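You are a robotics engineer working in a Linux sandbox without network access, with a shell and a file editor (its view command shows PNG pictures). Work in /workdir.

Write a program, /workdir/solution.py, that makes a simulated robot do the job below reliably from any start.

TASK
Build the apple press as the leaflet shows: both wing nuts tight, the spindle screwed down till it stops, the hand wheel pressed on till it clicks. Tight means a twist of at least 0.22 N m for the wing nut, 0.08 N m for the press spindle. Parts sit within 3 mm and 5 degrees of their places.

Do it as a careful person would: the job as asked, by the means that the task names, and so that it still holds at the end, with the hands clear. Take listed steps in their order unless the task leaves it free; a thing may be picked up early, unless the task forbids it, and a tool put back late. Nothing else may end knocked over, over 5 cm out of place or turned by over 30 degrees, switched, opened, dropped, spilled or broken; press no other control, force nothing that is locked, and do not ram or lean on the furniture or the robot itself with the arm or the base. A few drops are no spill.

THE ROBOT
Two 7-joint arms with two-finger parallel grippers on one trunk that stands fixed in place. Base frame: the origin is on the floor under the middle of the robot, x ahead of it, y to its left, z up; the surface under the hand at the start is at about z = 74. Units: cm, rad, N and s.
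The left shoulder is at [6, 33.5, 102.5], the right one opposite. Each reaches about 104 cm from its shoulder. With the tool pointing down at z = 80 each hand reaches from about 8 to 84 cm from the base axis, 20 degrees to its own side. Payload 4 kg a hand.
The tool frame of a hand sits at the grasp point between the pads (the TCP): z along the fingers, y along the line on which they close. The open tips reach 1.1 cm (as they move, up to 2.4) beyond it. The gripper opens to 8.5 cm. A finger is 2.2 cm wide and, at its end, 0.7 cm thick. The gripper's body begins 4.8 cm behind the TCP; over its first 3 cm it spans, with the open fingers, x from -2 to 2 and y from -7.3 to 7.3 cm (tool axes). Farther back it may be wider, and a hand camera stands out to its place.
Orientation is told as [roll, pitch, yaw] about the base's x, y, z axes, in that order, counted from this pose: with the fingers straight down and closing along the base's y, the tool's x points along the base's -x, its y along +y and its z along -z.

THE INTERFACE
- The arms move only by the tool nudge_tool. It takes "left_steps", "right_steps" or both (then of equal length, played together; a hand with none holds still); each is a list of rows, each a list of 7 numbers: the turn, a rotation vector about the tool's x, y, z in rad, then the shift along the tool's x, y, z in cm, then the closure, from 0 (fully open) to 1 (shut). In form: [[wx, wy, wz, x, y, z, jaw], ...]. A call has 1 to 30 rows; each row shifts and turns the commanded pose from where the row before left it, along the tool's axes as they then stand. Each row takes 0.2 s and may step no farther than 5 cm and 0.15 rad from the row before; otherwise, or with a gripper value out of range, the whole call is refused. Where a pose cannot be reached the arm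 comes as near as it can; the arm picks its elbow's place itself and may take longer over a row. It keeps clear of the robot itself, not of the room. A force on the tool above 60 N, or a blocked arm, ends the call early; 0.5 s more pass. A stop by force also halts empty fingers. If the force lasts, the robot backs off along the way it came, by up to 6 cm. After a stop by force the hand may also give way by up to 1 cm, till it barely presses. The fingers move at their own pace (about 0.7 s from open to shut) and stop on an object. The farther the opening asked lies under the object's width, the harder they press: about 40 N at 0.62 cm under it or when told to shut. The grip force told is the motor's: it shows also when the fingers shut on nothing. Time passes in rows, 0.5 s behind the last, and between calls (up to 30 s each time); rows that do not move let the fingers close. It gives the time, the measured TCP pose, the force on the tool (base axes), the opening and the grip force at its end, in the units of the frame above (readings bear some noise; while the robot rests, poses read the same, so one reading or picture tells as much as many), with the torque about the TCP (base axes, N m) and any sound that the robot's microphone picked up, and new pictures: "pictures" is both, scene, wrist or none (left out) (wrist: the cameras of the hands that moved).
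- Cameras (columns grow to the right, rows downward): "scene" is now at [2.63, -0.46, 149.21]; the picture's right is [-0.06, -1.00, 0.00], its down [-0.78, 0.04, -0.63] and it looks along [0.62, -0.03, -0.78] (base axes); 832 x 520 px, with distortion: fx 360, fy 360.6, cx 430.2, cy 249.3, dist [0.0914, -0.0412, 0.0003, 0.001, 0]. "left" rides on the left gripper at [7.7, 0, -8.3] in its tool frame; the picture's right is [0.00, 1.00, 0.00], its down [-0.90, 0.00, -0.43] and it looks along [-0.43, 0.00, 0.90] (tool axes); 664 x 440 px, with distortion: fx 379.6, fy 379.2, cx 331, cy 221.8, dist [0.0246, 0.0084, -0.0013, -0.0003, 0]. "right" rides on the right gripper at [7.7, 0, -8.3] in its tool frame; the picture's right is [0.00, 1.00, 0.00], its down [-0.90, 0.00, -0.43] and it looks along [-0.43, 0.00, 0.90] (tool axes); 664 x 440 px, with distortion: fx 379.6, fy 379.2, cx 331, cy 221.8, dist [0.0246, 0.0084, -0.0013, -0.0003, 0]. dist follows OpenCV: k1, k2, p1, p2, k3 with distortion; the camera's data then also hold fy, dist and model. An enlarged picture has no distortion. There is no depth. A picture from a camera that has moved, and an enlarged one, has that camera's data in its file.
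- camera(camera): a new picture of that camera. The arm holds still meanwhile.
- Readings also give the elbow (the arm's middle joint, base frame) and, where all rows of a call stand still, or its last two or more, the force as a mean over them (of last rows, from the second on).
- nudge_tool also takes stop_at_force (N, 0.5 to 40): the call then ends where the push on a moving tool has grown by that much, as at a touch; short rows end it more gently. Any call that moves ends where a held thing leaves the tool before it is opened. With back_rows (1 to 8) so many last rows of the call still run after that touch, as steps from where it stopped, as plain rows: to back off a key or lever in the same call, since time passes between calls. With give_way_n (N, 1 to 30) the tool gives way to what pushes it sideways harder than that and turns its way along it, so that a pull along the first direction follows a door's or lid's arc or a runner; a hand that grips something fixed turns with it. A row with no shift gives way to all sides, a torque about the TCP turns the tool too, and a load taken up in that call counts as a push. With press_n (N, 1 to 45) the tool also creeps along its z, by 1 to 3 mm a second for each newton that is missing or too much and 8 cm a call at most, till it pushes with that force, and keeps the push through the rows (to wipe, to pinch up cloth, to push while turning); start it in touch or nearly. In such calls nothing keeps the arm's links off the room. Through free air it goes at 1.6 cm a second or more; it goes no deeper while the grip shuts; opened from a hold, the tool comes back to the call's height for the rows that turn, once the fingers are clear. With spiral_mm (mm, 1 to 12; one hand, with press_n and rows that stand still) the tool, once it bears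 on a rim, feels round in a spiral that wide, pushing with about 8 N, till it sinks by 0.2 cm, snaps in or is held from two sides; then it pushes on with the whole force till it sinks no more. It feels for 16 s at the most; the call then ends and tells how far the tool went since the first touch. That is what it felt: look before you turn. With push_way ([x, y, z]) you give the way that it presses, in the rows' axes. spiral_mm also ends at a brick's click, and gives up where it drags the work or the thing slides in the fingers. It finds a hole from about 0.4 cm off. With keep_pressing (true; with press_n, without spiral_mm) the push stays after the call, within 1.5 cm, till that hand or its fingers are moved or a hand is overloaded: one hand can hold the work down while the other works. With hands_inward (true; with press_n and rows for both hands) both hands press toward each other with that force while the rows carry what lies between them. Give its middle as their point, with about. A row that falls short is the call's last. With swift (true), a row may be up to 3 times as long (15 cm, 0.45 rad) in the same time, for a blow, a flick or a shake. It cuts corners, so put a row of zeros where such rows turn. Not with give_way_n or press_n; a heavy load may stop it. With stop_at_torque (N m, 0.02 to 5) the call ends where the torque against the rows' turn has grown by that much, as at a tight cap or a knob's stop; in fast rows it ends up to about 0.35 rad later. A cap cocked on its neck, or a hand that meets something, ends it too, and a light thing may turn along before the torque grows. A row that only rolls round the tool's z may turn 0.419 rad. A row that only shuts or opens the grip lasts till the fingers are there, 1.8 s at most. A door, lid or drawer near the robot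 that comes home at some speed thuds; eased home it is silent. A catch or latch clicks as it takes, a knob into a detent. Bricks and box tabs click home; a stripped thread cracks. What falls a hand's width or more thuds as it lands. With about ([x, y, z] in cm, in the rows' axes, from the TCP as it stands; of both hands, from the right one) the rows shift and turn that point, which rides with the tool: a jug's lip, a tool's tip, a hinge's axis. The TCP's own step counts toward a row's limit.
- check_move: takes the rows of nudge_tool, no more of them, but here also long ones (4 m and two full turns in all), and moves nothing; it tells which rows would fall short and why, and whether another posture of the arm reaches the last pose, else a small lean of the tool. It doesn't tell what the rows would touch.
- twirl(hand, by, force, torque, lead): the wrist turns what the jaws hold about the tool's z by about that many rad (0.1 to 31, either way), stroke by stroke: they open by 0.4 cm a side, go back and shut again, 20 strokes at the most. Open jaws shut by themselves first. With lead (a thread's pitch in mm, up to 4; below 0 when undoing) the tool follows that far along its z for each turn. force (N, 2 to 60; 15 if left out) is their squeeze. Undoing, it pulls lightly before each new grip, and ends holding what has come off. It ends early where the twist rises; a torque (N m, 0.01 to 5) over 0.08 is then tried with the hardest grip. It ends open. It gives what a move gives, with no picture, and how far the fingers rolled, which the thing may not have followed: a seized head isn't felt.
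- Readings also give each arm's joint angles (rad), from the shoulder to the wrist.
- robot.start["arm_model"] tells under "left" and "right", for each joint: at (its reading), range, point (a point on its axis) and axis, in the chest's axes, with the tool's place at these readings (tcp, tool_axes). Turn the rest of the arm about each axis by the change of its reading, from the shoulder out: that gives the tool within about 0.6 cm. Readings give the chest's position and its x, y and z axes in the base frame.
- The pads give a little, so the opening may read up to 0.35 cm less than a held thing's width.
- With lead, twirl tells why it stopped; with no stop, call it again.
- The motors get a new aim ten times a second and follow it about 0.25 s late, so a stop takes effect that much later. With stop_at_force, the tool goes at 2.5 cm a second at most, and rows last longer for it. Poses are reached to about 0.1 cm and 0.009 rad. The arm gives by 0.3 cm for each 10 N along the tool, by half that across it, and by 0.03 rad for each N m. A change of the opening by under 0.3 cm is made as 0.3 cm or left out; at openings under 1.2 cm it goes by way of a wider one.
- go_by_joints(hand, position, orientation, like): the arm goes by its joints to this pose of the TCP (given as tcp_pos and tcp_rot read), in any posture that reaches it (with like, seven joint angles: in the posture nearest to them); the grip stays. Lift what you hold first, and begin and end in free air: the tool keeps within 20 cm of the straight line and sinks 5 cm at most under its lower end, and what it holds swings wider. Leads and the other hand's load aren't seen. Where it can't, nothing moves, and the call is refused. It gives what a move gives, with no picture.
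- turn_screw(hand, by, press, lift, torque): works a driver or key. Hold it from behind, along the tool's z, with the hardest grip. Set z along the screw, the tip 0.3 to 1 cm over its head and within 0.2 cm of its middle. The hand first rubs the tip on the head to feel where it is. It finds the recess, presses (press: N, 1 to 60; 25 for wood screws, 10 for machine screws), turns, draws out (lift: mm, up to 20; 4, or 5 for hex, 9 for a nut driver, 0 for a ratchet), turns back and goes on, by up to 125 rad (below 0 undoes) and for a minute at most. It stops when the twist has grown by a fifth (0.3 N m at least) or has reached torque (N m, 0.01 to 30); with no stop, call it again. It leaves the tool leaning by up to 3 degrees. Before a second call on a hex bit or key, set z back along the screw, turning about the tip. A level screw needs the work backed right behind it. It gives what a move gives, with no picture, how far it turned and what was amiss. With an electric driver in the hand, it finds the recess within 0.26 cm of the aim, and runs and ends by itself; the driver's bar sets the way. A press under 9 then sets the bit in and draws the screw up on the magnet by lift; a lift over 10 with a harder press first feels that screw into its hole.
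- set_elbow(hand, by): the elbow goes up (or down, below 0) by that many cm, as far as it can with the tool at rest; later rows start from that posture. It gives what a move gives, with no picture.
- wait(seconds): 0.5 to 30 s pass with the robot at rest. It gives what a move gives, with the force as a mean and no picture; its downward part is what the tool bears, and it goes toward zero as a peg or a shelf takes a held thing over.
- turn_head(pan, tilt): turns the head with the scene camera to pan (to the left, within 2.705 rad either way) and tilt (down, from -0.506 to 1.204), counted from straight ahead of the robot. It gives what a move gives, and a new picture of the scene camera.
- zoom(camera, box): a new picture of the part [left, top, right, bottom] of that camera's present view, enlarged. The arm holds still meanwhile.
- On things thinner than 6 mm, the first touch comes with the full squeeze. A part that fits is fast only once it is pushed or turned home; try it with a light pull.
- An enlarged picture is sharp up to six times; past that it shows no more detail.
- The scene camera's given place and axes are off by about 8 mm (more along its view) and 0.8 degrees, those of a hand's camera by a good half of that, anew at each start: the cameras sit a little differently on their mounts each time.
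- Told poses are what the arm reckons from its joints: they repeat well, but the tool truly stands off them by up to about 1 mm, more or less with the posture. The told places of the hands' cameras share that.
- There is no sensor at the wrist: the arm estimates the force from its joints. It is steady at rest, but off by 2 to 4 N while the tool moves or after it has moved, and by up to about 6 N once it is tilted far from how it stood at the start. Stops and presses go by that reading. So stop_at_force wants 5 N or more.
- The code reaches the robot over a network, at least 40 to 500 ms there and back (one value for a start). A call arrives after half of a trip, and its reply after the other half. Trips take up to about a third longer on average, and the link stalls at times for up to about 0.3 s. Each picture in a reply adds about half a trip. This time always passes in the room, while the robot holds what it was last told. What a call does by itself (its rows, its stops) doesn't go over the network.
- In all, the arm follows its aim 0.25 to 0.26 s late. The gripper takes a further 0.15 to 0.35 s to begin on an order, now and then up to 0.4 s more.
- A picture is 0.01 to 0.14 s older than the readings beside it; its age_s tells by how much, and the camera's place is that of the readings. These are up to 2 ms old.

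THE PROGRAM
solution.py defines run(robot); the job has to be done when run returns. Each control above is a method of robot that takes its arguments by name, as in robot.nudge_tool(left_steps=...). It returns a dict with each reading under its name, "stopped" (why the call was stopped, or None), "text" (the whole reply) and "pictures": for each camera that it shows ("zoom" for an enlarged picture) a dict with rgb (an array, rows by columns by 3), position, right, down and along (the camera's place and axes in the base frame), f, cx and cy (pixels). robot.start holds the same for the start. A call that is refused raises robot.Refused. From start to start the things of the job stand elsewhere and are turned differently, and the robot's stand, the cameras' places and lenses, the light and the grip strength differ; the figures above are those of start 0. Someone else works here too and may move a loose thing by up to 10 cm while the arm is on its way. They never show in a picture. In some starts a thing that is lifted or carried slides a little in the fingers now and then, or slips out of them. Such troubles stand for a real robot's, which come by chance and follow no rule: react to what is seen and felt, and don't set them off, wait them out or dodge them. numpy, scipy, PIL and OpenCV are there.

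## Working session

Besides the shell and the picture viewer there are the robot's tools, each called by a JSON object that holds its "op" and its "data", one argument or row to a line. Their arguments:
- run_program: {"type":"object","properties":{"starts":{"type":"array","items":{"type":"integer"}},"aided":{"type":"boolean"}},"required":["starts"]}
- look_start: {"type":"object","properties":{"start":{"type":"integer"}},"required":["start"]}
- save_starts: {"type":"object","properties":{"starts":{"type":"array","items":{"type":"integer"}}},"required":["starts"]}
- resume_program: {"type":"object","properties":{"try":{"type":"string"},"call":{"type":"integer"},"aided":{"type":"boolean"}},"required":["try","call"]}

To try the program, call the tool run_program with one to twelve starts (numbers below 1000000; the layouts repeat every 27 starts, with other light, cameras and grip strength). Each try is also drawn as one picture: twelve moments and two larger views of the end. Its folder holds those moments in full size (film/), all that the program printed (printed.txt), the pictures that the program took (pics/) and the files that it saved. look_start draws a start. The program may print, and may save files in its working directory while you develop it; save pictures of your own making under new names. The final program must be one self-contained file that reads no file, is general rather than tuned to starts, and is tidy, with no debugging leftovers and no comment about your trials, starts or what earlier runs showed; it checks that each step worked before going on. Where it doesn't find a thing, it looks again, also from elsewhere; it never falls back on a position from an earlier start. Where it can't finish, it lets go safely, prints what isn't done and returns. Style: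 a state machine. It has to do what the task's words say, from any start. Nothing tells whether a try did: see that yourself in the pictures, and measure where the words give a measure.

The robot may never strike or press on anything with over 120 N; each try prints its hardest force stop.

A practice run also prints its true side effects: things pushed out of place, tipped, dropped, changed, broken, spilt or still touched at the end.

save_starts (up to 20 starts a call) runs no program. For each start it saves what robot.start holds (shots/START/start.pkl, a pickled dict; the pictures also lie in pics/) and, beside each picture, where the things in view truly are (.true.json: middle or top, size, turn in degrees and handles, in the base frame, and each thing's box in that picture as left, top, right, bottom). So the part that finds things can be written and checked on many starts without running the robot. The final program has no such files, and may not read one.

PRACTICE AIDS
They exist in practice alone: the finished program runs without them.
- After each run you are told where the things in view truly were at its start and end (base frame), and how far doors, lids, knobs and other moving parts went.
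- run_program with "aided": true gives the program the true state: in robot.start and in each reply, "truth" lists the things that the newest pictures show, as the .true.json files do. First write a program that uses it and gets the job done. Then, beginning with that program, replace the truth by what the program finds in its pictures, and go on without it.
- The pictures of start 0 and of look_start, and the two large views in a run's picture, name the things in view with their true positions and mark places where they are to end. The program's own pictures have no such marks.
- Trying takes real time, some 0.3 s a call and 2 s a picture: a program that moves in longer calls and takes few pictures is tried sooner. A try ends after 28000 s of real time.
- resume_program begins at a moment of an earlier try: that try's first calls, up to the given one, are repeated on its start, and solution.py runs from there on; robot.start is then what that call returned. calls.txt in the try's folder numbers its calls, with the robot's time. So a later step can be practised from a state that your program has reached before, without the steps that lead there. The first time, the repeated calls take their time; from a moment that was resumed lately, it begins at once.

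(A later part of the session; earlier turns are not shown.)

```bash
cd /workdir && cat src/10_geometry.py src/20_shapes.py
```

```text
"""Builds the apple press of the leaflet with two arms and their hand cameras.

The parts are known by their shapes. They are found by matching their outlines in pictures,
taken with a grip that suits both the place they lie in and the place they go to, set in under
a force guard, and looked at again. Lengths are in cm, angles in rad, poses are 4 x 4 matrices.
"""
import contextlib
import itertools
from collections import namedtuple
from functools import lru_cache
from math import acos, atan2, ceil, cos, hypot, pi, radians, sin, sqrt

import cv2
import numpy as np
from scipy.spatial.transform import Rotation

TABLE = 74.0
X, Y, Z = np.eye(3)
DOWN = np.diag([-1.0, 1.0, -1.0, 1.0])


class Trouble(Exception):
    """A step did not go as it should; it may leave a doubt about where a thing is."""

    def __init__(self, message, doubt=None):
        super().__init__(message)
        self.doubt = doubt


# ---------------------------------------------------------------------------------- poses

def frame(rotation=np.eye(3), position=(0.0, 0.0, 0.0)):
    pose = np.eye(4)
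    pose[:3, :3], pose[:3, 3] = rotation, position
    return pose


def shift(vector):
    return frame(position=vector)


def turn(vector, about=(0.0, 0.0, 0.0)):
    """The turn by a rotation vector about a point."""
    rotation = cv2.Rodrigues(np.asarray(vector, float))[0]
    return frame(rotation, about - rotation @ about)


def flat(x, y, z, yaw=0.0):
    return shift((x, y, z)) @ turn(Z * yaw)


def inverse(pose):
    return frame(pose[:3, :3].T, -pose[:3, :3].T @ pose[:3, 3])


def apply(pose, points):
    return np.asarray(points, float) @ pose[:3, :3].T + pose[:3, 3]


def unit(vector):
    vector = np.asarray(vector, float)
    return vector / (np.linalg.norm(vector, axis=-1, keepdims=True) + 1e-12)


def heading(angle):
    return np.array([cos(angle), sin(angle), 0.0])


def grown(points, margin):
    return np.vstack([points + margin * way for way in (X, -X, Y, -Y)])


def yaw_of(pose):
    return atan2(pose[1, 0], pose[0, 0])


def wrap(angle, period=2 * pi):
    return (angle + period / 2) % period - period / 2


def turn_between(a, b):
    """The rotation vector, in base axes, that takes the axes of a to those of b."""
    return Rotation.from_matrix(b[:3, :3] @ a[:3, :3].T).as_rotvec()


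def distance(a, b):
    return float(np.linalg.norm(a[:3, 3] - b[:3, 3]))


def angle(a, b):
    return float(np.linalg.norm(turn_between(a, b)))


def displace(pose, twist):
    """The pose shifted by twist[:3] and turned by twist[3:] about its origin, in base axes."""
    return shift(twist[:3]) @ turn(twist[3:], pose[:3, 3]) @ pose


def blend(a, b, share):
    return displace(a, share * np.r_[b[:3, 3] - a[:3, 3], turn_between(a, b)])


def line(a, b, step=3.0, swing=0.12):
    """Evenly spaced poses after a, up to and with b."""
    count = max(1, ceil(distance(a, b) / step), ceil(angle(a, b) / swing))
    return [blend(a, b, k / count) for k in range(1, count + 1)]


# --------------------------------------------------------------------------------- solids

class Solid(namedtuple('Solid', 'pose half bore')):
    """A box of these half sizes or, where bore is a radius, a tube about its z."""

    def moved(self, pose):
        return Solid(pose @ self.pose, self.half, self.bore)

    def local(self, points):
        return (points - self.pose[:3, 3]) @ self.pose[:3, :3]

    def distances(self, points):
        """Signed distances of points from the surface."""
        local = np.abs(self.local(points))
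        if self.bore is None:
            out = local - self.half
        else:
            radius = np.hypot(local[..., 0], local[..., 1])
            across = radius - self.half[0]
            if self.bore:
                across = np.maximum(across, self.bore - radius)
            out = np.stack([across, local[..., 2] - self.half[2]], -1)
        return np.linalg.norm(np.maximum(out, 0), axis=-1) + np.minimum(out.max(-1), 0)

    def hides(self, points, eye, skin=0.04):
        """Which of the points the solid hides from the eye."""
        start = self.local(points)
        way = self.local(eye) - start + 1e-9
        ends = np.stack([(sign * (self.half - skin) - start) / way for sign in (-1, 1)])
        enter, leave = np.maximum(ends.min(0).max(1), 0), np.minimum(ends.max(0).min(1), 1)
        if self.bore is None:
            return enter < leave
        square = (way[:, :2] ** 2).sum(1)
        middle = -(start[:, :2] * way[:, :2]).sum(1) / square
        miss = (start[:, :2] ** 2).sum(1) - middle ** 2 * square
        outer, inner = (np.sqrt(np.maximum(radius ** 2 - miss, 0) / square)
                        for radius in (self.half[0] - skin, self.bore + skin * (self.bore > 0)))
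        enter, leave = np.maximum(enter, middle - outer), np.minimum(leave, middle + outer)
        return (enter < leave) & ((enter < middle - inner) | (leave > middle + inner))

    def surface(self, spacing):
        """Points spread over the surface."""
        def spread(low, high):
            return np.linspace(low, high, ceil((high - low) / spacing) + 1)

        if self.bore is None:
            grid = np.stack(np.meshgrid(*[spread(-h, h) for h in self.half]), -1).reshape(-1, 3)
            return apply(self.pose, grid[(np.abs(grid) > self.half - 1e-6).any(1)])
        points = []
        for radius in spread(self.bore, self.half[0]):
            on_wall = radius == self.half[0] or 0 < radius == self.bore
            count = max(1, ceil(2 * pi * radius / spacing))
            for z in spread(-self.half[2], self.half[2]) if on_wall else (-self.half[2], self.half[2]):
                points += [radius * heading(2 * pi * k / count) + Z * z for k in range(count)]
        return apply(self.pose, points)


def box(xs, ys, zs):
    ends = np.array([xs, ys, zs], float)
    return Solid(shift(ends.mean(1)), np.abs(ends[:, 1] - ends[:, 0]) / 2, None)


def tube(radius, zs, bore=0.0, at=(0.0, 0.0)):
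    return Solid(shift((*at, (zs[0] + zs[1]) / 2)), np.array([radius, radius, (zs[1] - zs[0]) / 2]), bore)


def bar(a, b, width, thickness):
    """A box round the stretch from a to b in the y-z plane, this wide along x."""
    a, b = np.array([0.0, *a]), np.array([0.0, *b])
    along = unit(b - a)
    half = np.array([width, thickness, np.linalg.norm(b - a) + 0.7 * thickness]) / 2
    return Solid(frame(np.c_[X, np.cross(along, X), along], (a + b) / 2), half, None)


def both_sides(solids):
    """The solids with their twins half a turn round z."""
    return list(solids) + [solid.moved(turn(Z * pi)) for solid in solids]


def hidden(solids, points, eye):
    mask = np.zeros(len(points), bool)
    for solid in solids:
        mask |= solid.hides(points, eye)
    return mask


class Obstacles:
    """Solids to keep clear of, and the table under them."""

    def __init__(self, solids, floor=TABLE):
        self.solids, self.floor = list(solids), floor
        self.centres = np.reshape([solid.pose[:3, 3] for solid in self.solids], (-1, 3))
        self.reaches = np.reshape([np.abs(solid.pose[:3, :3]) @ solid.half for solid in self.solids], (-1, 3))

    def room(self, points, radii, enough=2.0):
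        """The least room that balls are left, counted up to enough; below 0 they run into something."""
        radii = np.broadcast_to(radii, len(points))
        low, high = (points - radii[:, None]).min(0), (points + radii[:, None]).max(0)
        least = min(enough, low[2] - self.floor)
        bounds = (np.maximum(low - self.centres, self.centres - high) - self.reaches).max(1)
        for k in np.argsort(bounds):
            if bounds[k] >= least or least < 0:
                break
            least = min(least, (self.solids[k].distances(points) - radii).min())
        return float(least)


# ------------------------------------------------------------------------------- outlines

def stroke(a, b, spacing=0.25):
    """An edge as rows of a point and the way the edge runs there."""
    a, b = np.array(a, float), np.array(b, float)
    count = max(2, round(np.linalg.norm(b - a) / spacing))
    shares = (np.arange(count)[:, None] + 0.5) / count
    return np.c_[a + (b - a) * shares, np.tile(unit(b - a), (count, 1))]


def chain(corners, spacing=0.25):
    return np.vstack([stroke(a, b, spacing) for a, b in zip(corners, corners[1:])])


def oblong(xs, ys, z, spacing=0.25):
    return chain([(xs[i], ys[j], z) for i, j in ((0, 0), (1, 0), (1, 1), (0, 1), (0, 0))], spacing)


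def ring(radius, z, at=(0.0, 0.0), spacing=0.25, gap=0.0):
    """A level circle, left open by the angle gap to either side of +x."""
    count = max(20, round(2 * pi * radius / spacing))
    angles = gap + (2 * pi - 2 * gap) * (np.arange(count) + 0.5) / count
    c, s = np.cos(angles), np.sin(angles)
    return np.c_[at[0] + radius * c, at[1] + radius * s, np.full(count, z), -s, c, 0 * c]


def moved(edges, pose):
    return np.c_[apply(pose, edges[:, :3]), edges[:, 3:] @ pose[:3, :3].T]


def around(edges, count):
    """The edges repeated count times round z."""
    return np.vstack([moved(edges, turn(Z * 2 * pi * k / count)) for k in range(count)])


Barrel = namedtuple('Barrel', 'radius zs at', defaults=[(0.0, 0.0)])


def flanks(barrel, eye):
    """The two lines along which a round wall turns away from the eye."""
    towards = eye[:2] - barrel.at
    spread = acos(min(1.0, barrel.radius / (hypot(*towards) + 1e-9)))
    feet = [(*barrel.at, 0) + barrel.radius * heading(atan2(towards[1], towards[0]) + side * spread)
            for side in (-1, 1)]
    return np.vstack([stroke(foot + Z * barrel.zs[0], foot + Z * barrel.zs[1], 0.15) for foot in feet])


# ------------------------------------------------------------------------------ the shapes

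class Shape:
    """Solids that take up room, and the edges, round walls and coloured spots that show."""

    def __init__(self, solids, edges=(), barrels=(), marks=()):
        self.solids, self.barrels = list(solids), list(barrels)
        self.edges = np.vstack([np.zeros((0, 6)), *edges])
        self.marks = [(tint, weight, np.asarray(points)[:, :3]) for tint, weight, points in marks]
        self.skin = np.vstack([np.zeros((0, 3))] + [solid.surface(0.8) for solid in solids])

    def placed(self, pose):
        return [solid.moved(pose) for solid in self.solids]

    def outline(self, eye):
        return np.vstack([self.edges] + [flanks(barrel, eye) for barrel in self.barrels])


def patch(xs, ys, z, spacing):
    return np.array([(x, y, z) for x in np.arange(xs[0], xs[1] + 0.01, spacing)
                     for y in np.arange(ys[0], ys[1] + 0.01, spacing)])


def mirrored(points):
    return [(side * x, y, z) for side in (-1, 1) for x, y, z in points]


DECK, SHOULDER, LEAD_IN, STUD_TOP = 5.6, 18.35, 21.15, 21.75
POSTS = ((0.0, -10.1), (0.0, 10.1))
PINS = ((-8.35, -1.75), (-8.35, 1.75), (6.0, -6.0), (6.0, 6.0))
SEAT = (-11.68, 0.0, 1.2)
SLOT_RADIUS, SLOT_FLOOR, GRATE = 5.23, 0.4, 2.0
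STAVE_LENGTH, STAVE_FOOT = 9.0, 0.6
POCKETS = [flat(x, y, STAVE_FOOT) for x in (-2.5, 2.5) for y in (-8, -4, 0, 4, 8)]
BEAM_THICKNESS, PLATE_TOP = 2.0, 8.7
NECK, COLLAR, PEG = 6.49, 7.91, 9.11
ENTERED, SCREWED, WHEEL_TRAVEL = 17.6, 16.52, 0.4
KNURL, BOSS, HUB = 1.45, 0.75, 1.4
NUT_PITCH, SPINDLE_PITCH = 0.125, 0.175

BASE = Shape(
    [box((-8.8, 8.3), (-11.6, 11.6), (0, DECK - 0.17)), box((-9.2, 8.7), (-12, 12), (0, 0.7)),
     box((-15.1, -8.8), (-3.5, 3.5), (0, SEAT[2])), tube(2.74, (0, 1.65), 2.41, SEAT[:2]),
     *[tube(0.8, (DECK, SHOULDER), at=at) for at in POSTS], *[tube(1.1, (DECK, DECK + 0.5), at=at) for at in POSTS],
     *[tube(0.4, (SHOULDER, STUD_TOP), at=at) for at in POSTS], *[tube(0.36, (DECK, 6.8), at=at) for at in PINS]],
    [oblong((-8.8, 8.3), (-11.6, 11.6), DECK - 0.2), *[ring(0.8, SHOULDER, at) for at in POSTS],
     ring(2.74, 1.65, SEAT[:2]), ring(2.41, 1.65, SEAT[:2])],
    [*[Barrel(0.8, (6.2, 18.2), at) for at in POSTS], *[Barrel(0.39, (18.6, 21.5), at) for at in POSTS]],
    [('wood', 1.0, patch((-8, 7.5), (-11, 11), DECK, 2.2)), ('red', 0.5, patch((-14.5, -9.5), (-3, 3), 1, 1.5)),
     ('wood', -0.5, oblong((-10, 9.5), (-12.8, 12.8), DECK, 2))])

RACK = Shape(
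    [box((-4.5, 4.5), (-10.4, 10.4), (0, 2.2))], [oblong((-4.48, 4.48), (-10.4, 10.4), 2.2)], [],
    [('wood', 1.0, oblong((-4, 4), (-10, 10), 2.2, 1)), ('wood', -1.0, oblong((-5.3, 5.3), (-11.2, 11.2), 2.2, 1))])

STAND = Shape(
    [tube(2.8, (0, 3.0))], [ring(2.8, 3.0), ring(0.67, 3.0)], [],
    [('wood', 1.0, ring(1.8, 3.0)), ('wood', -0.5, ring(0.2, 3.0)), ('wood', -0.5, ring(3.8, 3.0))])

CARD = turn(Y * radians(32))
LEAFLET = Shape(
    [box((0, 0.6), (-21.2, 21.2), (0.3, 31.1)).moved(shift(X * x) @ turn(Z * yaw) @ CARD)
     for x, yaw in ((0, 0), (33, pi))],
    [moved(chain([(0, -21.2, 12), (0, -21.2, 0.2), (0, 21.2, 0.2), (0, 21.2, 12)], 0.5), CARD)], [],
    [('pale', 1.0, apply(CARD, [(0, y, z) for y in range(-20, 21, 2) for z in (1.2, 2.4, 9.4)])),
     ('pale', -1.0, patch((-1.5, -1.5), (-20, 20), 0, 2)),
     ('pale', -0.3, apply(CARD, [(0, y, z) for y in (-22.5, 22.5) for z in (1.2, 2.4, 4.7)]))])

CUP = Shape(
    [tube(2.4, (1.8, 3.6), 2.2), tube(2.25, (0, 1.8))], [ring(2.4, 3.6), ring(2.25, 3.6)], [],
    [('pale', 0.5, np.vstack([ring(1.6, 2.5), ring(2.3, 3.6)])), ('pale', -0.5, ring(3.2, 3.6)),
     ('wood', -1.0, ring(1.6, 3.6)), ('red', -1.0, ring(2.3, 3.6))])

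PAN_SECTOR = np.vstack([*[stroke((r, -w, GRATE), (r, w, GRATE), 0.3) for r, w in ((6.08, 1.8), (4.58, 1.2))],
                        stroke((5.88, -1.1, GRATE), (5.88, 1.1, GRATE), 0.4)])
PAN = Shape(
    [tube(8.0, (0, 2.6), 7.65), tube(8.0, (0, 0.5)), tube(6.2, (0, GRATE)), box((7.9, 10.8), (-1.3, 1.3), (0, 2.0))],
    [ring(8.01, 2.6, spacing=0.35, gap=0.2), ring(7.66, 2.6, spacing=0.35, gap=0.2), around(PAN_SECTOR, 10),
     *[stroke((8.3, y, 2.0), (10.7, y, 2.0), 0.15) for y in (-1.3, 1.3)]], [],
    [('pale', 1.0, np.vstack([ring(3.0, GRATE, spacing=1), ring(7.4, 2.6, spacing=2)])),
     ('pale', 0.5, patch((8.6, 10.4), (-0.8, 0.8), 1.5, 0.8)), ('pale', -1.0, ring(8.8, 2.6, spacing=1, gap=0.3))])

STAVE = Shape(
    [box((-0.45, 0.45), (-1.3, 1.3), (0.2, 8.8)), box((-0.3, 0.3), (-1.15, 1.15), (0, STAVE_LENGTH))],
    [*[oblong((-0.3, 0.3), (-1.15, 1.15), z, 0.1) for z in (0, STAVE_LENGTH)],
     *[oblong((-0.45, 0.45), (-1.3, 1.3), z, 0.1) for z in (0.2, 8.8)],
     *[stroke((x, y, 0.3), (x, y, 8.7), 0.2) for x in (-0.45, 0.45) for y in (-1.3, 1.3)]], [],
    [('wood', 0.5, patch((-0.2, 0.2), (-1, 1), STAVE_LENGTH, 0.4))])

HOOP = Shape(
    [tube(6.25, (0, 1.8), 5.9), tube(6.25, (1.4, 1.8), 4.65)], [ring(6.25, 1.8), ring(4.65, 1.8)], [],
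    [('red', 1.0, ring(5.45, 1.8, spacing=1)), ('red', -0.5, ring(3.5, 1.8, spacing=1)),
     ('red', -0.5, ring(7.2, 1.8, spacing=1))])

PLATE = Shape(
    [tube(4.44, (0, 1.07)), tube(1.39, (1.07, 8.5)), tube(1.04, (8.5, PLATE_TOP))],
    [ring(4.44, 1.05), ring(1.36, 8.52), ring(1.04, PLATE_TOP, spacing=0.12)], [Barrel(1.39, (2.4, 8.2))],
    [('wood', 1.0, ring(3.4, 1.2, spacing=1)), ('wood', -1.0, ring(5.3, 1.2, spacing=1))])

BEAM = Shape(
    [box((-1.7, 1.7), (-11.8, 11.8), (0, BEAM_THICKNESS))],
    [oblong((-1.7, 1.7), (-11.8, 11.8), BEAM_THICKNESS), ring(0.65, BEAM_THICKNESS),
     *[ring(0.465, BEAM_THICKNESS, at) for at in POSTS]], [],
    [('red', 1.0, patch((-1.1, 1.1), (-11, 11), BEAM_THICKNESS, 2.2)),
     ('red', -1.0, oblong((-2.8, 2.8), (-12.8, 12.8), BEAM_THICKNESS, 1.5))])

WING = ((0.75, 0.2), (1.2, 0.4), (2.0, 1.3), (2.0, 1.9), (1.6, 2.2), (1.1, 2.0), (0.72, 1.1))
NUT = Shape(
    [tube(BOSS, (0, 1.1), 0.43),
     *both_sides([box((1.1, 1.98), (-0.2, 0.2), (1.3, 2.0)), box((0.7, 1.3), (-0.2, 0.2), (0.5, 1.3))])],
    [around(np.vstack([chain([(x, y, z) for x, z in WING], 0.1) for y in (-0.2, 0.2)]), 2),
     around(np.vstack([stroke((x, -0.16, z), (x, 0.16, z), 0.08) for x, z in WING[3:6]]), 2),
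     ring(0.8, 0, spacing=0.15), ring(0.8, 1.1, spacing=0.08), ring(0.43, 1.1, spacing=0.08)], [],
    [('brass', 1.0, mirrored([(0.3, 0, 0.55), (1.15, 0, 1.0), (1.5, 0, 1.5), (1.5, 0, 1.85)])),
     ('brass', -1.0, mirrored([(0.2, 0, 1.9), (1.8, 0, 0.2), (2.6, 0, 1.6), (0.4, 0, -0.6)]))])

SPINDLE = Shape(
    [tube(0.57, (0, NECK)), tube(KNURL - 0.04, (NECK, COLLAR)), tube(0.48, (COLLAR, PEG))],
    [ring(KNURL - 0.04, NECK, spacing=0.15), ring(KNURL - 0.04, COLLAR, spacing=0.15), ring(0.38, PEG), ring(0.56, 0)],
    [Barrel(0.56, (0.2, 2.4)), Barrel(0.6, (2.8, NECK)), Barrel(KNURL, (NECK, COLLAR)),
     Barrel(0.52, (COLLAR, PEG - 0.3))],
    [('pale', 1.0, [(0, 0, z) for z in np.arange(0.5, PEG, 0.5)] + [(x, 0, 7.1) for x in (-0.9, -0.5, 0.5, 0.9)] * 2),
     ('pale', -1.0, [(x, 0, z) for x in (-1.3, 1.3) for z in (0.5, 2, 3.5, 5, 8.7)] + [(0, 0, -0.7), (0, 0, PEG + 0.7)])])

WHEEL = Shape(
    [tube(2.85, (0, 1.4), 2.15), tube(1.1, (0, 1.4), 0.52)],
    [ring(2.85, 0.9), ring(2.2, 1.3), ring(1.1, 1.4), ring(0.52, 1.4)], [],
    [('red', 1.0, np.vstack([ring(2.5, 1.4), ring(0.85, 1.4)])), ('red', -1.0, ring(3.7, 1.4))])
```

```bash
cd /workdir && cat src/30_vision.py
```

```text
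# --------------------------------------------------------------------------------- vision

SKY = np.array([0.0, 0.0, 900.0])


def sample(image, pixels):
    """The image's values at pixels, an array of rows and columns of (u, v)."""
    return cv2.remap(image, np.ascontiguousarray(pixels, np.float32), None, cv2.INTER_LINEAR,
                     borderMode=cv2.BORDER_REPLICATE)


def soften(image, sigma):
    return cv2.GaussianBlur(image, (0, 0), sigma)


def grain(image, known=None):
    """How edges run in an image: cos and sin of twice the normal's angle, near 0 off edges."""
    du, dv = (cv2.Sobel(image, cv2.CV_32F, *order, scale=1 / 8) for order in ((1, 0), (0, 1)))
    uu, vv, uv = (du * du).sum(2), (dv * dv).sum(2), (du * dv).sum(2)
    power = uu + vv
    noise = 5 * np.median(power if known is None else power[known]) + 1.0
    return (np.dstack([uu - vv, 2 * uv]) / (power + noise)[..., None]).astype(np.float32)


def doubled(normals):
    return np.stack([normals[:, 0] ** 2 - normals[:, 1] ** 2, 2 * normals[:, 0] * normals[:, 1]], -1)


def tints(image, ground):
    """Maps, from 0 to 1, of how much each pixel looks like each material, beside the table's colour."""
    red, green, blue = np.moveaxis(np.log((image + 6) / (ground + 6)), -1, 0)

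    def ramp(value, low, high):
        return np.clip((value - low) / (high - low), 0, 1).astype(np.float32)

    return {'light': ramp(green, -2.0, 2.0),
            'red': ramp(red - green, 0.15, 0.45) * ramp(blue - green, 0.05, 0.3),
            'pale': ramp(blue - red, 0.15, 0.5),
            'wood': ramp(green - red, 0.08, 0.22) * ramp(green, 0.2, 0.5) * ramp(blue - green, 0.45, 0.25),
            'brass': ramp(green - blue + 1.3 * (green - red), 0.15, 0.42)}


class View:
    """A picture, with the pose of its camera and the solids of the hand that are in its way."""

    def __init__(self, picture, correction, blinds=(), ground=None):
        axes = np.array([picture[key] for key in ('right', 'down', 'along')], float).T
        self.pose = frame(Rotation.from_matrix(axes).as_matrix(), picture['position']) @ correction
        self.eye = self.pose[:3, 3]
        self.focal = np.array([picture['f'], picture.get('fy', picture['f'])], float)
        self.centre = np.array([picture['cx'], picture['cy']], float)
        self.lens = picture.get('dist', (0, 0, 0, 0, 0))
        self.image = soften(picture['rgb'].astype(np.float32), 0.8)
        self.size = np.array(self.image.shape[1::-1])
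        self.blinds = list(blinds)
        self.ground = np.median(self.image[::4, ::4], (0, 1)) if ground is None else ground
        self.grain = grain(self.image)

    def project(self, points):
        local = (points - self.eye) @ self.pose[:3, :3]
        depth = np.maximum(local[..., 2], 1e-3)
        u, v = np.clip(local[..., 0] / depth, -3, 3), np.clip(local[..., 1] / depth, -3, 3)
        k1, k2, p1, p2, _ = self.lens
        r2 = u * u + v * v
        bulge = 1 + r2 * (k1 + k2 * r2)
        return self.centre + self.focal * np.stack([u * bulge + 2 * p1 * u * v + p2 * (r2 + 2 * u * u),
                                                    v * bulge + 2 * p2 * u * v + p1 * (r2 + 2 * v * v)], -1)

    def scale(self, point):
        """Pixels to a cm at a point."""
        return self.focal[0] / max(np.linalg.norm(point - self.eye), 1.0)

    def shows(self, points, solids=()):
        pixels = self.project(points)
        mask = ((pixels > 4) & (pixels < self.size - 5)).all(1)
        mask[mask] = ~hidden([*self.blinds, *solids], points[mask], self.eye)
        return mask

    def outline(self, shape, pose, others):
        """The points of a shape's edges that are in sight, and the edges' normals in the picture."""
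        edges = moved(shape.outline(apply(inverse(pose), self.eye)), pose)
        length_seen = np.linalg.norm(np.cross(edges[:, 3:], unit(edges[:, :3] - self.eye)), axis=1)
        edges = edges[np.diff(np.floor(np.cumsum(length_seen ** 1.5)), prepend=0) > 0]
        edges = edges[self.shows(edges[:, :3], [*shape.placed(pose), *others])]
        along = unit(self.project(edges[:, :3] + 0.01 * edges[:, 3:]) - self.project(edges[:, :3]))
        return edges[:, :3], np.c_[-along[:, 1], along[:, 0]]

    def nearest_edges(self, pixels, normals, span):
        """How far along their normals the pixels lie from edges, and how clear these are."""
        steps = np.arange(-ceil(span) - 1, ceil(span) + 1.1, 0.5)
        across = pixels[:, None] + steps[:, None] * normals[:, None]
        along = np.c_[normals[:, 1], -normals[:, 0]][:, None]
        profile = sum(sample(self.image, across + k * along) for k in (-2, -1, 0, 1, 2)) / 5
        slope = np.linalg.norm(profile[:, 2:] - profile[:, :-2], axis=2)
        before, here, after, steps = slope[:, :-2], slope[:, 1:-1], slope[:, 2:], steps[2:-2]
        lined_up = (sample(self.grain, across[:, 2:-2]) * doubled(normals)[:, None]).sum(2)
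        clear = ((here >= after) & (here > before)) * np.clip(2 * lined_up - 0.4, 0, 1)
        best = np.arange(len(pixels)), (clear * here ** 0.3 * np.exp(-(steps / span) ** 2)).argmax(1)
        bend = np.minimum(before[best] - 2 * here[best] + after[best], -1e-6)
        return steps[best[1]] + np.clip(0.25 * (before[best] - after[best]) / bend, -0.5, 0.5), clear[best]


def motions(points, pose, freedoms):
    """How the points move with each freedom, a twist about the pose's origin."""
    return freedoms[:, None, :3] + np.cross(freedoms[:, None, 3:], points - pose[:3, 3])


def scan(sightings, pose, freedoms, counts, blur, others=(), reach=1.0, tinted=False):
    """Yields amounts of the freedoms, best match first, from a grid with counts steps to either side."""
    cells = np.array(list(itertools.product(*[np.arange(-count, count + 1) for count in counts])))
    grid = reach * cells / np.maximum(counts, 1)
    scores = -0.01 * (grid ** 2).sum(1)

    def spread(view, points):
        return view.project(points + np.tensordot(grid, motions(points, pose, freedoms), 1))

    for view, shape in sightings:
        points, normals = view.outline(shape, pose, others)
        if len(points) < 5:
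            continue
        every = ceil(len(points) / 250)
        sigma = max(0.6, blur * view.scale(points.mean(0)))
        field = soften(view.grain, sigma) * sqrt(1 + sigma * sigma / 2)
        scores += (sample(field, spread(view, points[::every])) * doubled(normals[::every])).sum(2).mean(1)
        for tint, weight, marks in shape.marks if tinted else ():
            marks = apply(pose, marks)
            marks = marks[view.shows(marks, [*shape.placed(pose), *others])]
            if len(marks):
                scores += weight * sample(tints(view.image, view.ground)[tint], spread(view, marks)).mean(1)
    while scores.max() > -np.inf:
        best = scores.argmax()
        yield grid[best]
        scores[np.abs(cells - cells[best]).max(1) <= 1] = -np.inf


Match = namedtuple('Match', 'pose support count oddness')


def fit(sightings, pose, freedoms, spans, others=(), start=0.0):
    """Draws a pose onto the edges found within spans of it; a freedom's length is its spread."""
    amounts, agree = np.zeros(len(freedoms)) + start, np.zeros(0)
    for span in spans:
        guess = displace(pose, amounts @ freedoms)
        slopes, misses, weights = [], [], []
        for view, shape in sightings:
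            points, normals = view.outline(shape, guess, others)
            if len(points) < 5:
                continue
            pixels, scale = view.project(points), view.scale(points.mean(0))
            offsets, clear = view.nearest_edges(pixels, normals, max(1.5, span * scale))
            spread = max(0.5, 0.35 * span * scale)
            nudged = view.project(points + 0.01 * motions(points, guess, freedoms))
            slopes.append(((nudged - pixels) * normals).sum(2).T / (0.01 * spread))
            misses.append(offsets / spread)
            weights.append(clear)
        if not slopes:
            return Match(pose, 0.0, 0, 0.0)
        slopes, misses, weights = np.vstack(slopes), np.concatenate(misses), np.concatenate(weights)
        step = np.zeros(len(freedoms))
        for _ in range(6):
            trust = 0.3 * weights / (1 + (misses - slopes @ step) ** 2)
            step = np.linalg.solve(slopes.T * trust @ slopes + np.eye(len(step)),
                                   slopes.T * trust @ misses - amounts)
        amounts += step
        agree = weights * (np.abs(misses - slopes @ step) < 2)
    return Match(displace(pose, amounts @ freedoms), float(agree.mean()), len(agree), float(amounts @ amounts))


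def locate(sightings, pose, freedoms, others=()):
    """The best match within some three spreads of a pose."""
    travel = 3 * np.linalg.norm(motions(apply(pose, sightings[0][1].skin), pose, freedoms), axis=2).max(1)
    step = 0.1
    while np.prod(2 * np.floor(travel / step) + 1) > 6000:
        step *= 1.15
    starts = scan(sightings, pose, freedoms, np.floor(travel / step), 0.5 * step, others, reach=3.0)
    matches = [fit(sightings, pose, freedoms, (1.2 * step, 0.12, 0.08, 0.05, 0.04), others, start)
               for start in itertools.islice(starts, 5)]
    return max(matches, key=lambda match: match.support - 0.005 * match.oddness)


class Chart:
    """Pictures laid out as maps of a stretch of the table, level by level, to search in."""

    def __init__(self, views, low, high, cell):
        self.views, self.low, self.cell = views, np.array(low, float), cell
        xs, ys = (np.arange(low[k], high[k] + cell, cell) for k in (0, 1))
        self.grid = np.stack(np.meshgrid(xs, ys), -1)
        self.levels = {}

    def level(self, z):
        if z not in self.levels:
            points = np.dstack([self.grid, np.full(self.grid.shape[:2], z)])
            maps, total = {}, np.full(self.grid.shape[:2], 0.05, np.float32)
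            for view in self.views:
                coarse = points[::4, ::4]
                shown = view.shows(coarse.reshape(-1, 3)).reshape(coarse.shape[:2]).astype(np.uint8)
                shown = cv2.resize(cv2.erode(shown, None), total.shape[::-1]) > 0
                if shown.sum() < 100:
                    continue
                sigma = max(0.3, 0.35 * self.cell * view.scale(points[shown].mean(0)))
                image = sample(soften(view.image, sigma), view.project(points))
                weight = (shown * unit(view.eye - points)[..., 2] ** 4).astype(np.float32)
                cosine, sine = cv2.split(soften(grain(image, shown), 0.7))
                for name, values in {'cos': cosine, 'sin': sine, **tints(image, view.ground)}.items():
                    maps[name] = maps.get(name, 0) + weight * values
                total += weight
            self.levels[z] = {name: values / total for name, values in maps.items()}
        return self.levels[z]

    @staticmethod
    def terms(shape, pose, marks):
        """The maps, cells and weights whose sum tells how well the shape fits at a place."""
        edges = moved(shape.outline(apply(inverse(pose), SKY)), pose)
        edges = edges[(np.abs(edges[:, 5]) < 0.9) & ~hidden(shape.placed(pose), edges[:, :3], SKY)]
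        edges = edges[::ceil(len(edges) / 160)]
        weights = -doubled(unit(edges[:, 3:5])) / len(edges)
        terms = [('cos', edges[:, :3], weights[:, 0]), ('sin', edges[:, :3], weights[:, 1])]
        return terms + [(tint, apply(pose, spots), np.full(len(spots), weight / len(spots)))
                        for tint, weight, spots in marks]

    def search(self, shape, rest, count):
        """The best few poses of a shape that rests in this way."""
        rows, columns = self.grid.shape[:2]
        best, best_yaw = np.full((rows, columns), -9.0, np.float32), np.zeros((rows, columns))
        for yaw in rest.yaws:
            score = np.zeros((rows, columns), np.float32)
            for name, points, weights in self.terms(shape, turn(Z * yaw) @ rest.pose, rest.marks or shape.marks):
                cells = np.rint(points[:, :2] / self.cell).astype(int)
                for (u, v), z, weight in zip(cells.tolist(), points[:, 2].tolist(), weights.tolist()):
                    values = self.level(round(z * 2) / 2).get(name)
                    if values is not None and abs(u) < columns and abs(v) < rows:
                        score[max(-v, 0):rows - max(v, 0), max(-u, 0):columns - max(u, 0)] += \
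                            weight * values[max(v, 0):rows + min(v, 0), max(u, 0):columns + min(u, 0)]
            best_yaw[score > best] = yaw
            best = np.maximum(best, score)
        found = []
        for _ in range(count):
            v, u = np.unravel_index(best.argmax(), best.shape)
            found.append((float(best[v, u]), flat(*self.grid[v, u], 0, best_yaw[v, u]) @ rest.pose))
            cv2.circle(best, (int(u), int(v)), round(1.5 / self.cell), -9.0, -1)
        return found
```

```bash
cd /workdir && cat src/40_arm.py src/50_hand.py
```

```text
# ------------------------------------------------------------------------- hands and arms

FULL_GAP = 8.5
PAD = 1.1
CAMERA = frame(np.array([[0, 1, 0], [-0.9027, 0, -0.4302], [-0.4302, 0, 0.9027]]).T, (7.7, 0, -8.3))
PICTURE = np.array([664, 440])


def tip(gap):
    """How far the finger tips reach beyond the TCP at an opening."""
    return sqrt(5.75 ** 2 - (3.7 - (FULL_GAP - gap) / 2) ** 2) - 3.3


@lru_cache(maxsize=None)
def hand_solids(gap):
    """The fingers, their links and the body of a gripper, in the tool's frame."""
    side, end = gap / 2, tip(gap)
    inner, outer = (side + 0.75, end - 4.55), (side + 2.6, end - 5.2)
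    elbow = (5.6 + 0.085 * gap, -6.8 - 0.26 * gap)
    fingers = [box((-PAD, PAD), (side, side + 0.74), (end - 3.75, end)),
               box((-0.75, 0.75), (side + 0.7, side + 1.44), (end - 4.3, end - 0.7))]
    links = [bar((1.27, -8.2), inner, 3.9, 1.2), bar(inner, outer, 2.0, 1.2), bar(outer, elbow, 2.7, 1.3)]
    body = [box((-1.9, 1.9), (-2.4, 2.4), (-7.0, -5.0)), box((-1.9, 1.9), (-4.3, 4.3), (-10.2, -7.0)),
            box((-5.4, -3.0), (-1.5, 1.5), (-12.5, -8.4))]
    return both_sides(fingers), both_sides(links) + body


@lru_cache(maxsize=None)
def hand_balls(gap):
    """Balls that cover a hand and its wrist, each grown by the room it should be given."""
    fingers, links = hand_solids(gap)
    wrist = np.array([*[(0, 0, -z, 4.5) for z in (12.5, 14.0)], *[(0, 0, -z, 5.2) for z in (16.5, 19, 22, 25, 28)],
                      (0, 0, -31, 7.5), (8.2, 0, -10, 2.7), (5.5, 0, -11, 2.7), *[(6, y, -17, 3.2) for y in (-3, 0, 3)]])
    return [(np.vstack([solid.surface(0.56) for solid in fingers]), 0.0),
            (np.vstack([solid.surface(1.0) for solid in links]), 0.2), (wrist[:, :3], wrist[:, 3])]


def finger_strips(inner, outer, root, end):
    """The pale strips on the sides of the fingers, which the hand's own camera sees."""
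    edges, pale, dark = [], [], []
    for side in (-1, 1):
        def lengthwise(y, x=PAD):
            return stroke((x, side * y, root + 0.1), (x, side * y, end - 0.6), 0.1)

        edges += [lengthwise(inner), lengthwise(outer)]
        edges += [stroke((PAD, side * (inner + 0.08), z), (PAD, side * (outer - 0.08), z), 0.04) for z in (root, end)]
        pale += [lengthwise(inner + 0.1), lengthwise(outer - 0.1)]
        dark += [lengthwise(inner - 0.08)]
    return Shape([], edges, marks=[('light', 3.0, np.vstack(pale)), ('light', -3.0, np.vstack(dark))])


STRIPS = {FULL_GAP: finger_strips(4.47, 4.99, -2.52, 0.93),
          FULL_GAP / 2: finger_strips(2.335, 2.855, -1.38, 2.07),
          0.0: finger_strips(0.06, 0.575, -1.20, 2.25)}


def calibrate_camera(sightings, tool):
    """The correction of a hand camera's pose that puts the fingers where its pictures show them."""
    camera = sightings[0][0].pose
    in_camera = inverse(camera) @ tool
    sightings = [(view, Shape([], [moved(shape.edges, in_camera)],
                              marks=[(tint, weight, apply(in_camera, points)) for tint, weight, points in shape.marks]))
                 for view, shape in sightings]
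    axes = camera[:3, :3].T
    shifts, turns = np.c_[axes, 0 * axes], np.c_[0 * axes, axes]
    pose = camera
    for freedoms, counts, blur in ((shifts * [[1.5], [1.5], [2.4]], (15, 10, 10), 0.06),
                                   (np.r_[shifts * [[0.12], [0.24], [0.3]], turns[2:] * 0.03], (4, 4, 4, 4), 0.02)):
        pose = displace(pose, next(scan(sightings, pose, freedoms, counts, blur, tinted=True)) @ freedoms)
    match = fit(sightings, pose, np.r_[shifts * 0.4, turns * 0.01], (0.1, 0.07, 0.05, 0.04, 0.03, 0.03))
    return inverse(match.pose) @ camera, match.support


def zyz(matrices, flip):
    """Angles about z, y and z that make up rotations; flip picks the other of the two answers."""
    first = np.arctan2(flip * matrices[:, 1, 2], flip * matrices[:, 0, 2])
    last = np.arctan2(flip * matrices[:, 2, 1], -flip * matrices[:, 2, 0])
    return first, flip * np.arccos(np.clip(matrices[:, 2, 2], -1, 1)), last


class Limb:
    """The geometry of an arm: a ball joint at the shoulder, an elbow and a ball joint at the wrist."""
    UPPER, FORE, HAND = 42.08, 31.43, 30.95
    LONGEST = 72.4
    SWIVELS = np.array([0.0, -0.4, 0.4, 0.8])

    def __init__(self, side, start):
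        joints = np.array(start['arm_model'][side]['point'])
        self.sign = 1 if side == 'left' else -1
        self.shoulder = apply(frame(np.array(start['chest axes']).T, start['chest position']),
                              (*joints[0, :2], joints[1, 2]))

    def wrist(self, pose):
        return pose[..., :3, 3] - self.HAND * pose[..., :3, 2]

    def postures(self, poses):
        """The easiest joint angles for each pose, and their strain, which is endless out of reach."""
        count = len(self.SWIVELS)
        poses = np.repeat(np.reshape(poses, (-1, 4, 4)), count, 0)
        swivel = np.tile(self.SWIVELS, len(poses) // count)[:, None]
        wrist = self.wrist(poses)
        length = np.linalg.norm(wrist - self.shoulder, axis=1)
        span, out = np.clip(length, 15, 73.4)[:, None], unit(wrist - self.shoulder)
        up = unit(Z - out * out[:, 2:])
        bulge = up * np.cos(swivel) - self.sign * np.cross(out, up) * np.sin(swivel)
        near = (self.UPPER ** 2 + span ** 2 - self.FORE ** 2) / (2 * span)
        upper = unit(out * near + bulge * np.sqrt(self.UPPER ** 2 - near ** 2))
        fore, hinge = unit(out * span - upper * self.UPPER), np.cross(bulge, out)
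        shoulder, elbow = (np.stack([np.cross(hinge, bone), hinge, bone], -1) for bone in (upper, fore))
        q1, q2, q3 = zyz(shoulder, np.where(shoulder[:, 2, 0] < 0, 1, -1))
        q4 = np.arccos(np.clip((upper * fore).sum(1), -1, 1))
        hand = elbow.transpose(0, 2, 1) @ poses[:, :3, :3] * [-1, -1, 1]
        q5, q6, q7 = zyz(hand, np.where(hand[:, 0, 2] > -0.25, 1, -1))
        joints = np.c_[-q1 * self.sign, q2, q3 * self.sign, q4, q5 * self.sign, q6, q7 * self.sign]

        def over(value, easy, hard):
            return np.where(value > hard, np.inf, (np.maximum(value - easy, 0) / (hard - easy)) ** 2)

        strain = (1.5 * over(length, 66, self.LONGEST) + over(-length, -40, -28) + over(-wrist[:, 0], -32, -24)
                  + over(np.abs(q5), 1.3, 2.4) + over(np.abs(q6), 1.7, 1.97) + 2 * over(np.abs(q7), 1.6, 2.8)
                  + over(-np.abs(q6), -0.6, -0.2) + 0.3 * (swivel[:, 0] - 0.1) ** 2).reshape(-1, count)
        best = np.arange(len(strain)), strain.argmin(1)
        return joints.reshape(-1, count, 7)[best], strain[best]

    def strain(self, poses):
        return self.postures(poses)[1]

    def room(self, pose, gap, obstacles, enough=2.0):
        """The room round the hand and round the forearm, wherever the elbow is likely to be."""
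        for points, radii in hand_balls(round(min(max(gap, 0), FULL_GAP), 1)):
            enough = obstacles.room(apply(pose, points), radii, enough)
        wrist = self.wrist(pose)
        return obstacles.room(wrist + np.outer((6, 12, 18), unit(self.shoulder + 15 * Z - wrist)), (7, 8, 9), enough)

    def polar(self, pose):
        """A pose as the wrist's bearing, range and height, and the hand's lean and roll from there."""
        offset = self.wrist(pose) - self.shoulder
        bearing = atan2(offset[1], offset[0])
        hand = turn(-Z * bearing) @ pose
        lean = unit(np.cross(-Z, hand[:3, 2])) * acos(np.clip(-hand[2, 2], -1, 1))
        return np.array([bearing, hypot(*offset[:2]), offset[2], *lean[:2], yaw_of(turn(-lean) @ hand)])

    def from_polar(self, values):
        bearing, extent, height, *lean, roll = values
        hand = turn(Z * bearing) @ turn((*lean, 0)) @ turn(Z * (roll + pi)) @ DOWN
        return shift(self.shoulder + extent * heading(bearing) + height * Z + self.HAND * hand[:3, 2]) @ hand

    def raised(self, pose, height):
        """The pose lifted, and drawn in as far as the arm's length asks."""
        values = self.polar(pose)
        values[2] += height
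        values[1] = min(values[1], sqrt(max((self.LONGEST - 1) ** 2 - values[2] ** 2, 900)))
        return self.from_polar(values)

    def arc(self, a, b):
        """Poses after a, up to b, on a way that keeps the joints within their ranges."""
        start, end = self.polar(a), self.polar(b)
        poses = [self.from_polar(values) for values in np.linspace(start, end, 9)]
        count = ceil(8 * max(max(distance(*pair) / 4.0, angle(*pair) / 0.13) for pair in zip(poses, poses[1:])))
        return [self.from_polar(values) for values in np.linspace(start, end, max(count, 1) + 1)[1:]]


class Hand(Limb):
    """One arm of the robot: its readings, its moves and its camera."""

    def __init__(self, robot, side):
        super().__init__(side, robot.start)
        self.robot, self.side = robot, side
        self.correction, self.mount, self.ground = np.eye(4), CAMERA, None
        self.opening = FULL_GAP
        self.load, self.in_hand, self.held_gap = None, np.eye(4), 0.0
        self.read(robot.start)
        self.aim, self.settled = self.pose, 1

    def read(self, reply):
        def value(name):
            return np.array(reply[f'{self.side}_{name}'], float)

        self.pose = frame(Rotation.from_euler('xyz', value('tcp_rot')).as_matrix(), value('tcp_pos')) @ DOWN
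        self.gap, self.squeeze = float(value('finger_gap')), float(value('grip_force'))
        self.force, self.torque, self.joints = value('contact_force'), value('torque'), value('joint angles')
        self.text = reply['text']
        if self.load:
            self.load.pose = self.pose @ self.in_hand

    def rows(self, poses):
        steps = [inverse(a) @ b for a, b in zip([self.aim, *poses], poses)]
        return [[*turn_between(np.eye(4), step).tolist(), *step[:3, 3].tolist(), 1 - self.opening / FULL_GAP]
                for step in steps]

    def follow(self, poses, **options):
        """Moves through the poses, one to a row. Tells whether it got to the end."""
        for end in range((len(poses) - 1) % 30 + 1, len(poses) + 1, 30):
            part = poses[max(end - 30, 0):end]
            reply = self.robot.nudge_tool(**{f'{self.side}_steps': self.rows(part)}, **options)
            self.read(reply)
            lost = bool(reply['stopped']) or distance(self.pose, part[-1]) > 1.2 or angle(self.pose, part[-1]) > 0.08
            self.settled = 1 if lost or 'press_n' in options else min(self.settled + 1, 4)
            self.aim = blend(part[-1], self.pose, 0 if options and self.settled > 1 else 1 / self.settled)
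            if lost:
                return False
        return True

    def slide(self, pose, step=2.0, **options):
        return self.follow(line(self.aim, pose, step, min(0.12, step / 10)), **options)

    def roll(self, by, step, **options):
        """Turns about the tool's z; forward is the way that tightens."""
        count = max(1, ceil(abs(by) / step))
        return self.follow([self.aim @ turn(Z * by * k / count) for k in range(1, count + 1)], **options)

    def wound(self):
        """How far the last joint is turned forward from its middle."""
        return self.sign * self.joints[6]

    def twist(self):
        """The torque against tightening, read at rest."""
        self.follow([self.aim] * 2)
        return self.torque[2]

    def swing(self, pose):
        """Goes by the joints, to end in an easy posture."""
        joints = self.postures(pose)[0][0]
        orientation = Rotation.from_matrix((pose @ DOWN)[:3, :3]).as_euler('xyz')
        try:
            self.read(self.robot.go_by_joints(hand=self.side, position=pose[:3, 3].tolist(),
                                              orientation=orientation.tolist(), like=joints.tolist()))
        except self.robot.Refused:
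            return False
        self.aim, self.settled = self.pose, 1
        return distance(self.pose, pose) < 1.0

    def open_to(self, gap):
        self.opening = float(np.clip(gap, 0, FULL_GAP))
        self.follow([self.aim] * 2)

    def holds(self):
        """Tells whether the load is still between the fingers."""
        return bool(self.load) and self.gap > self.held_gap - 0.2

    def solids(self):
        fingers, links = hand_solids(round(min(max(self.gap - 0.3, 0), FULL_GAP), 1))
        return [solid.moved(self.pose) for solid in fingers + links]

    def photograph(self, points=None):
        """A picture of the hand's camera, enlarged so that it just holds the points, if there are any."""
        if points is not None:
            local = apply(inverse(self.pose @ self.mount), points)
            pixels = np.clip(PICTURE / 2 + 380 * local[:, :2] / np.maximum(local[:, 2:], 1), 0, PICTURE)
            half = PICTURE / 2 * max(1 / 6, ((np.ptp(pixels, axis=0) + 8) / PICTURE).max())
            if half[0] < 0.42 * PICTURE[0]:
                middle = np.clip((pixels.min(0) + pixels.max(0)) / 2, half, PICTURE - half)
                window = np.rint([*(middle - half), *(middle + half)]).astype(int).tolist()
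                return self.robot.zoom(camera=self.side, box=window)['pictures']['zoom']
        return self.robot.camera(camera=self.side)['pictures'][self.side]

    def view(self, points=None):
        return View(self.photograph(points), self.correction, self.solids(), self.ground)

    def calibrate(self):
        """Finds how the camera really sits on the hand, from the fingers at three openings."""
        self.mount, sightings = CAMERA, []
        for gap, strips in reversed(STRIPS.items()):
            self.open_to(gap)
            corners = list(itertools.product((-0.4, 2.8), (-gap / 2 - 2, gap / 2 + 2), (tip(gap) - 4, tip(gap) + 1)))
            sightings.append((View(self.photograph(apply(self.pose, corners)), np.eye(4)), strips))
        self.correction, support = calibrate_camera(sightings, self.pose)
        self.mount = inverse(self.pose) @ sightings[0][0].pose @ self.correction
        return support > 0.45

    def looking(self, eye, target, roll=0.0):
        """The pose that puts the camera at eye, looking at target, on the hand's far side but for roll."""
        along = unit(np.subtract(target, eye))
        right = unit(np.cross(along, heading(roll) + Z * 0.01))
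        return frame(np.c_[right, np.cross(along, right), along], eye) @ inverse(self.mount)

    def parking(self):
        return self.looking((46, self.sign * 52, TABLE + 48), (46, self.sign * 52, TABLE), self.sign * 0.3)
```

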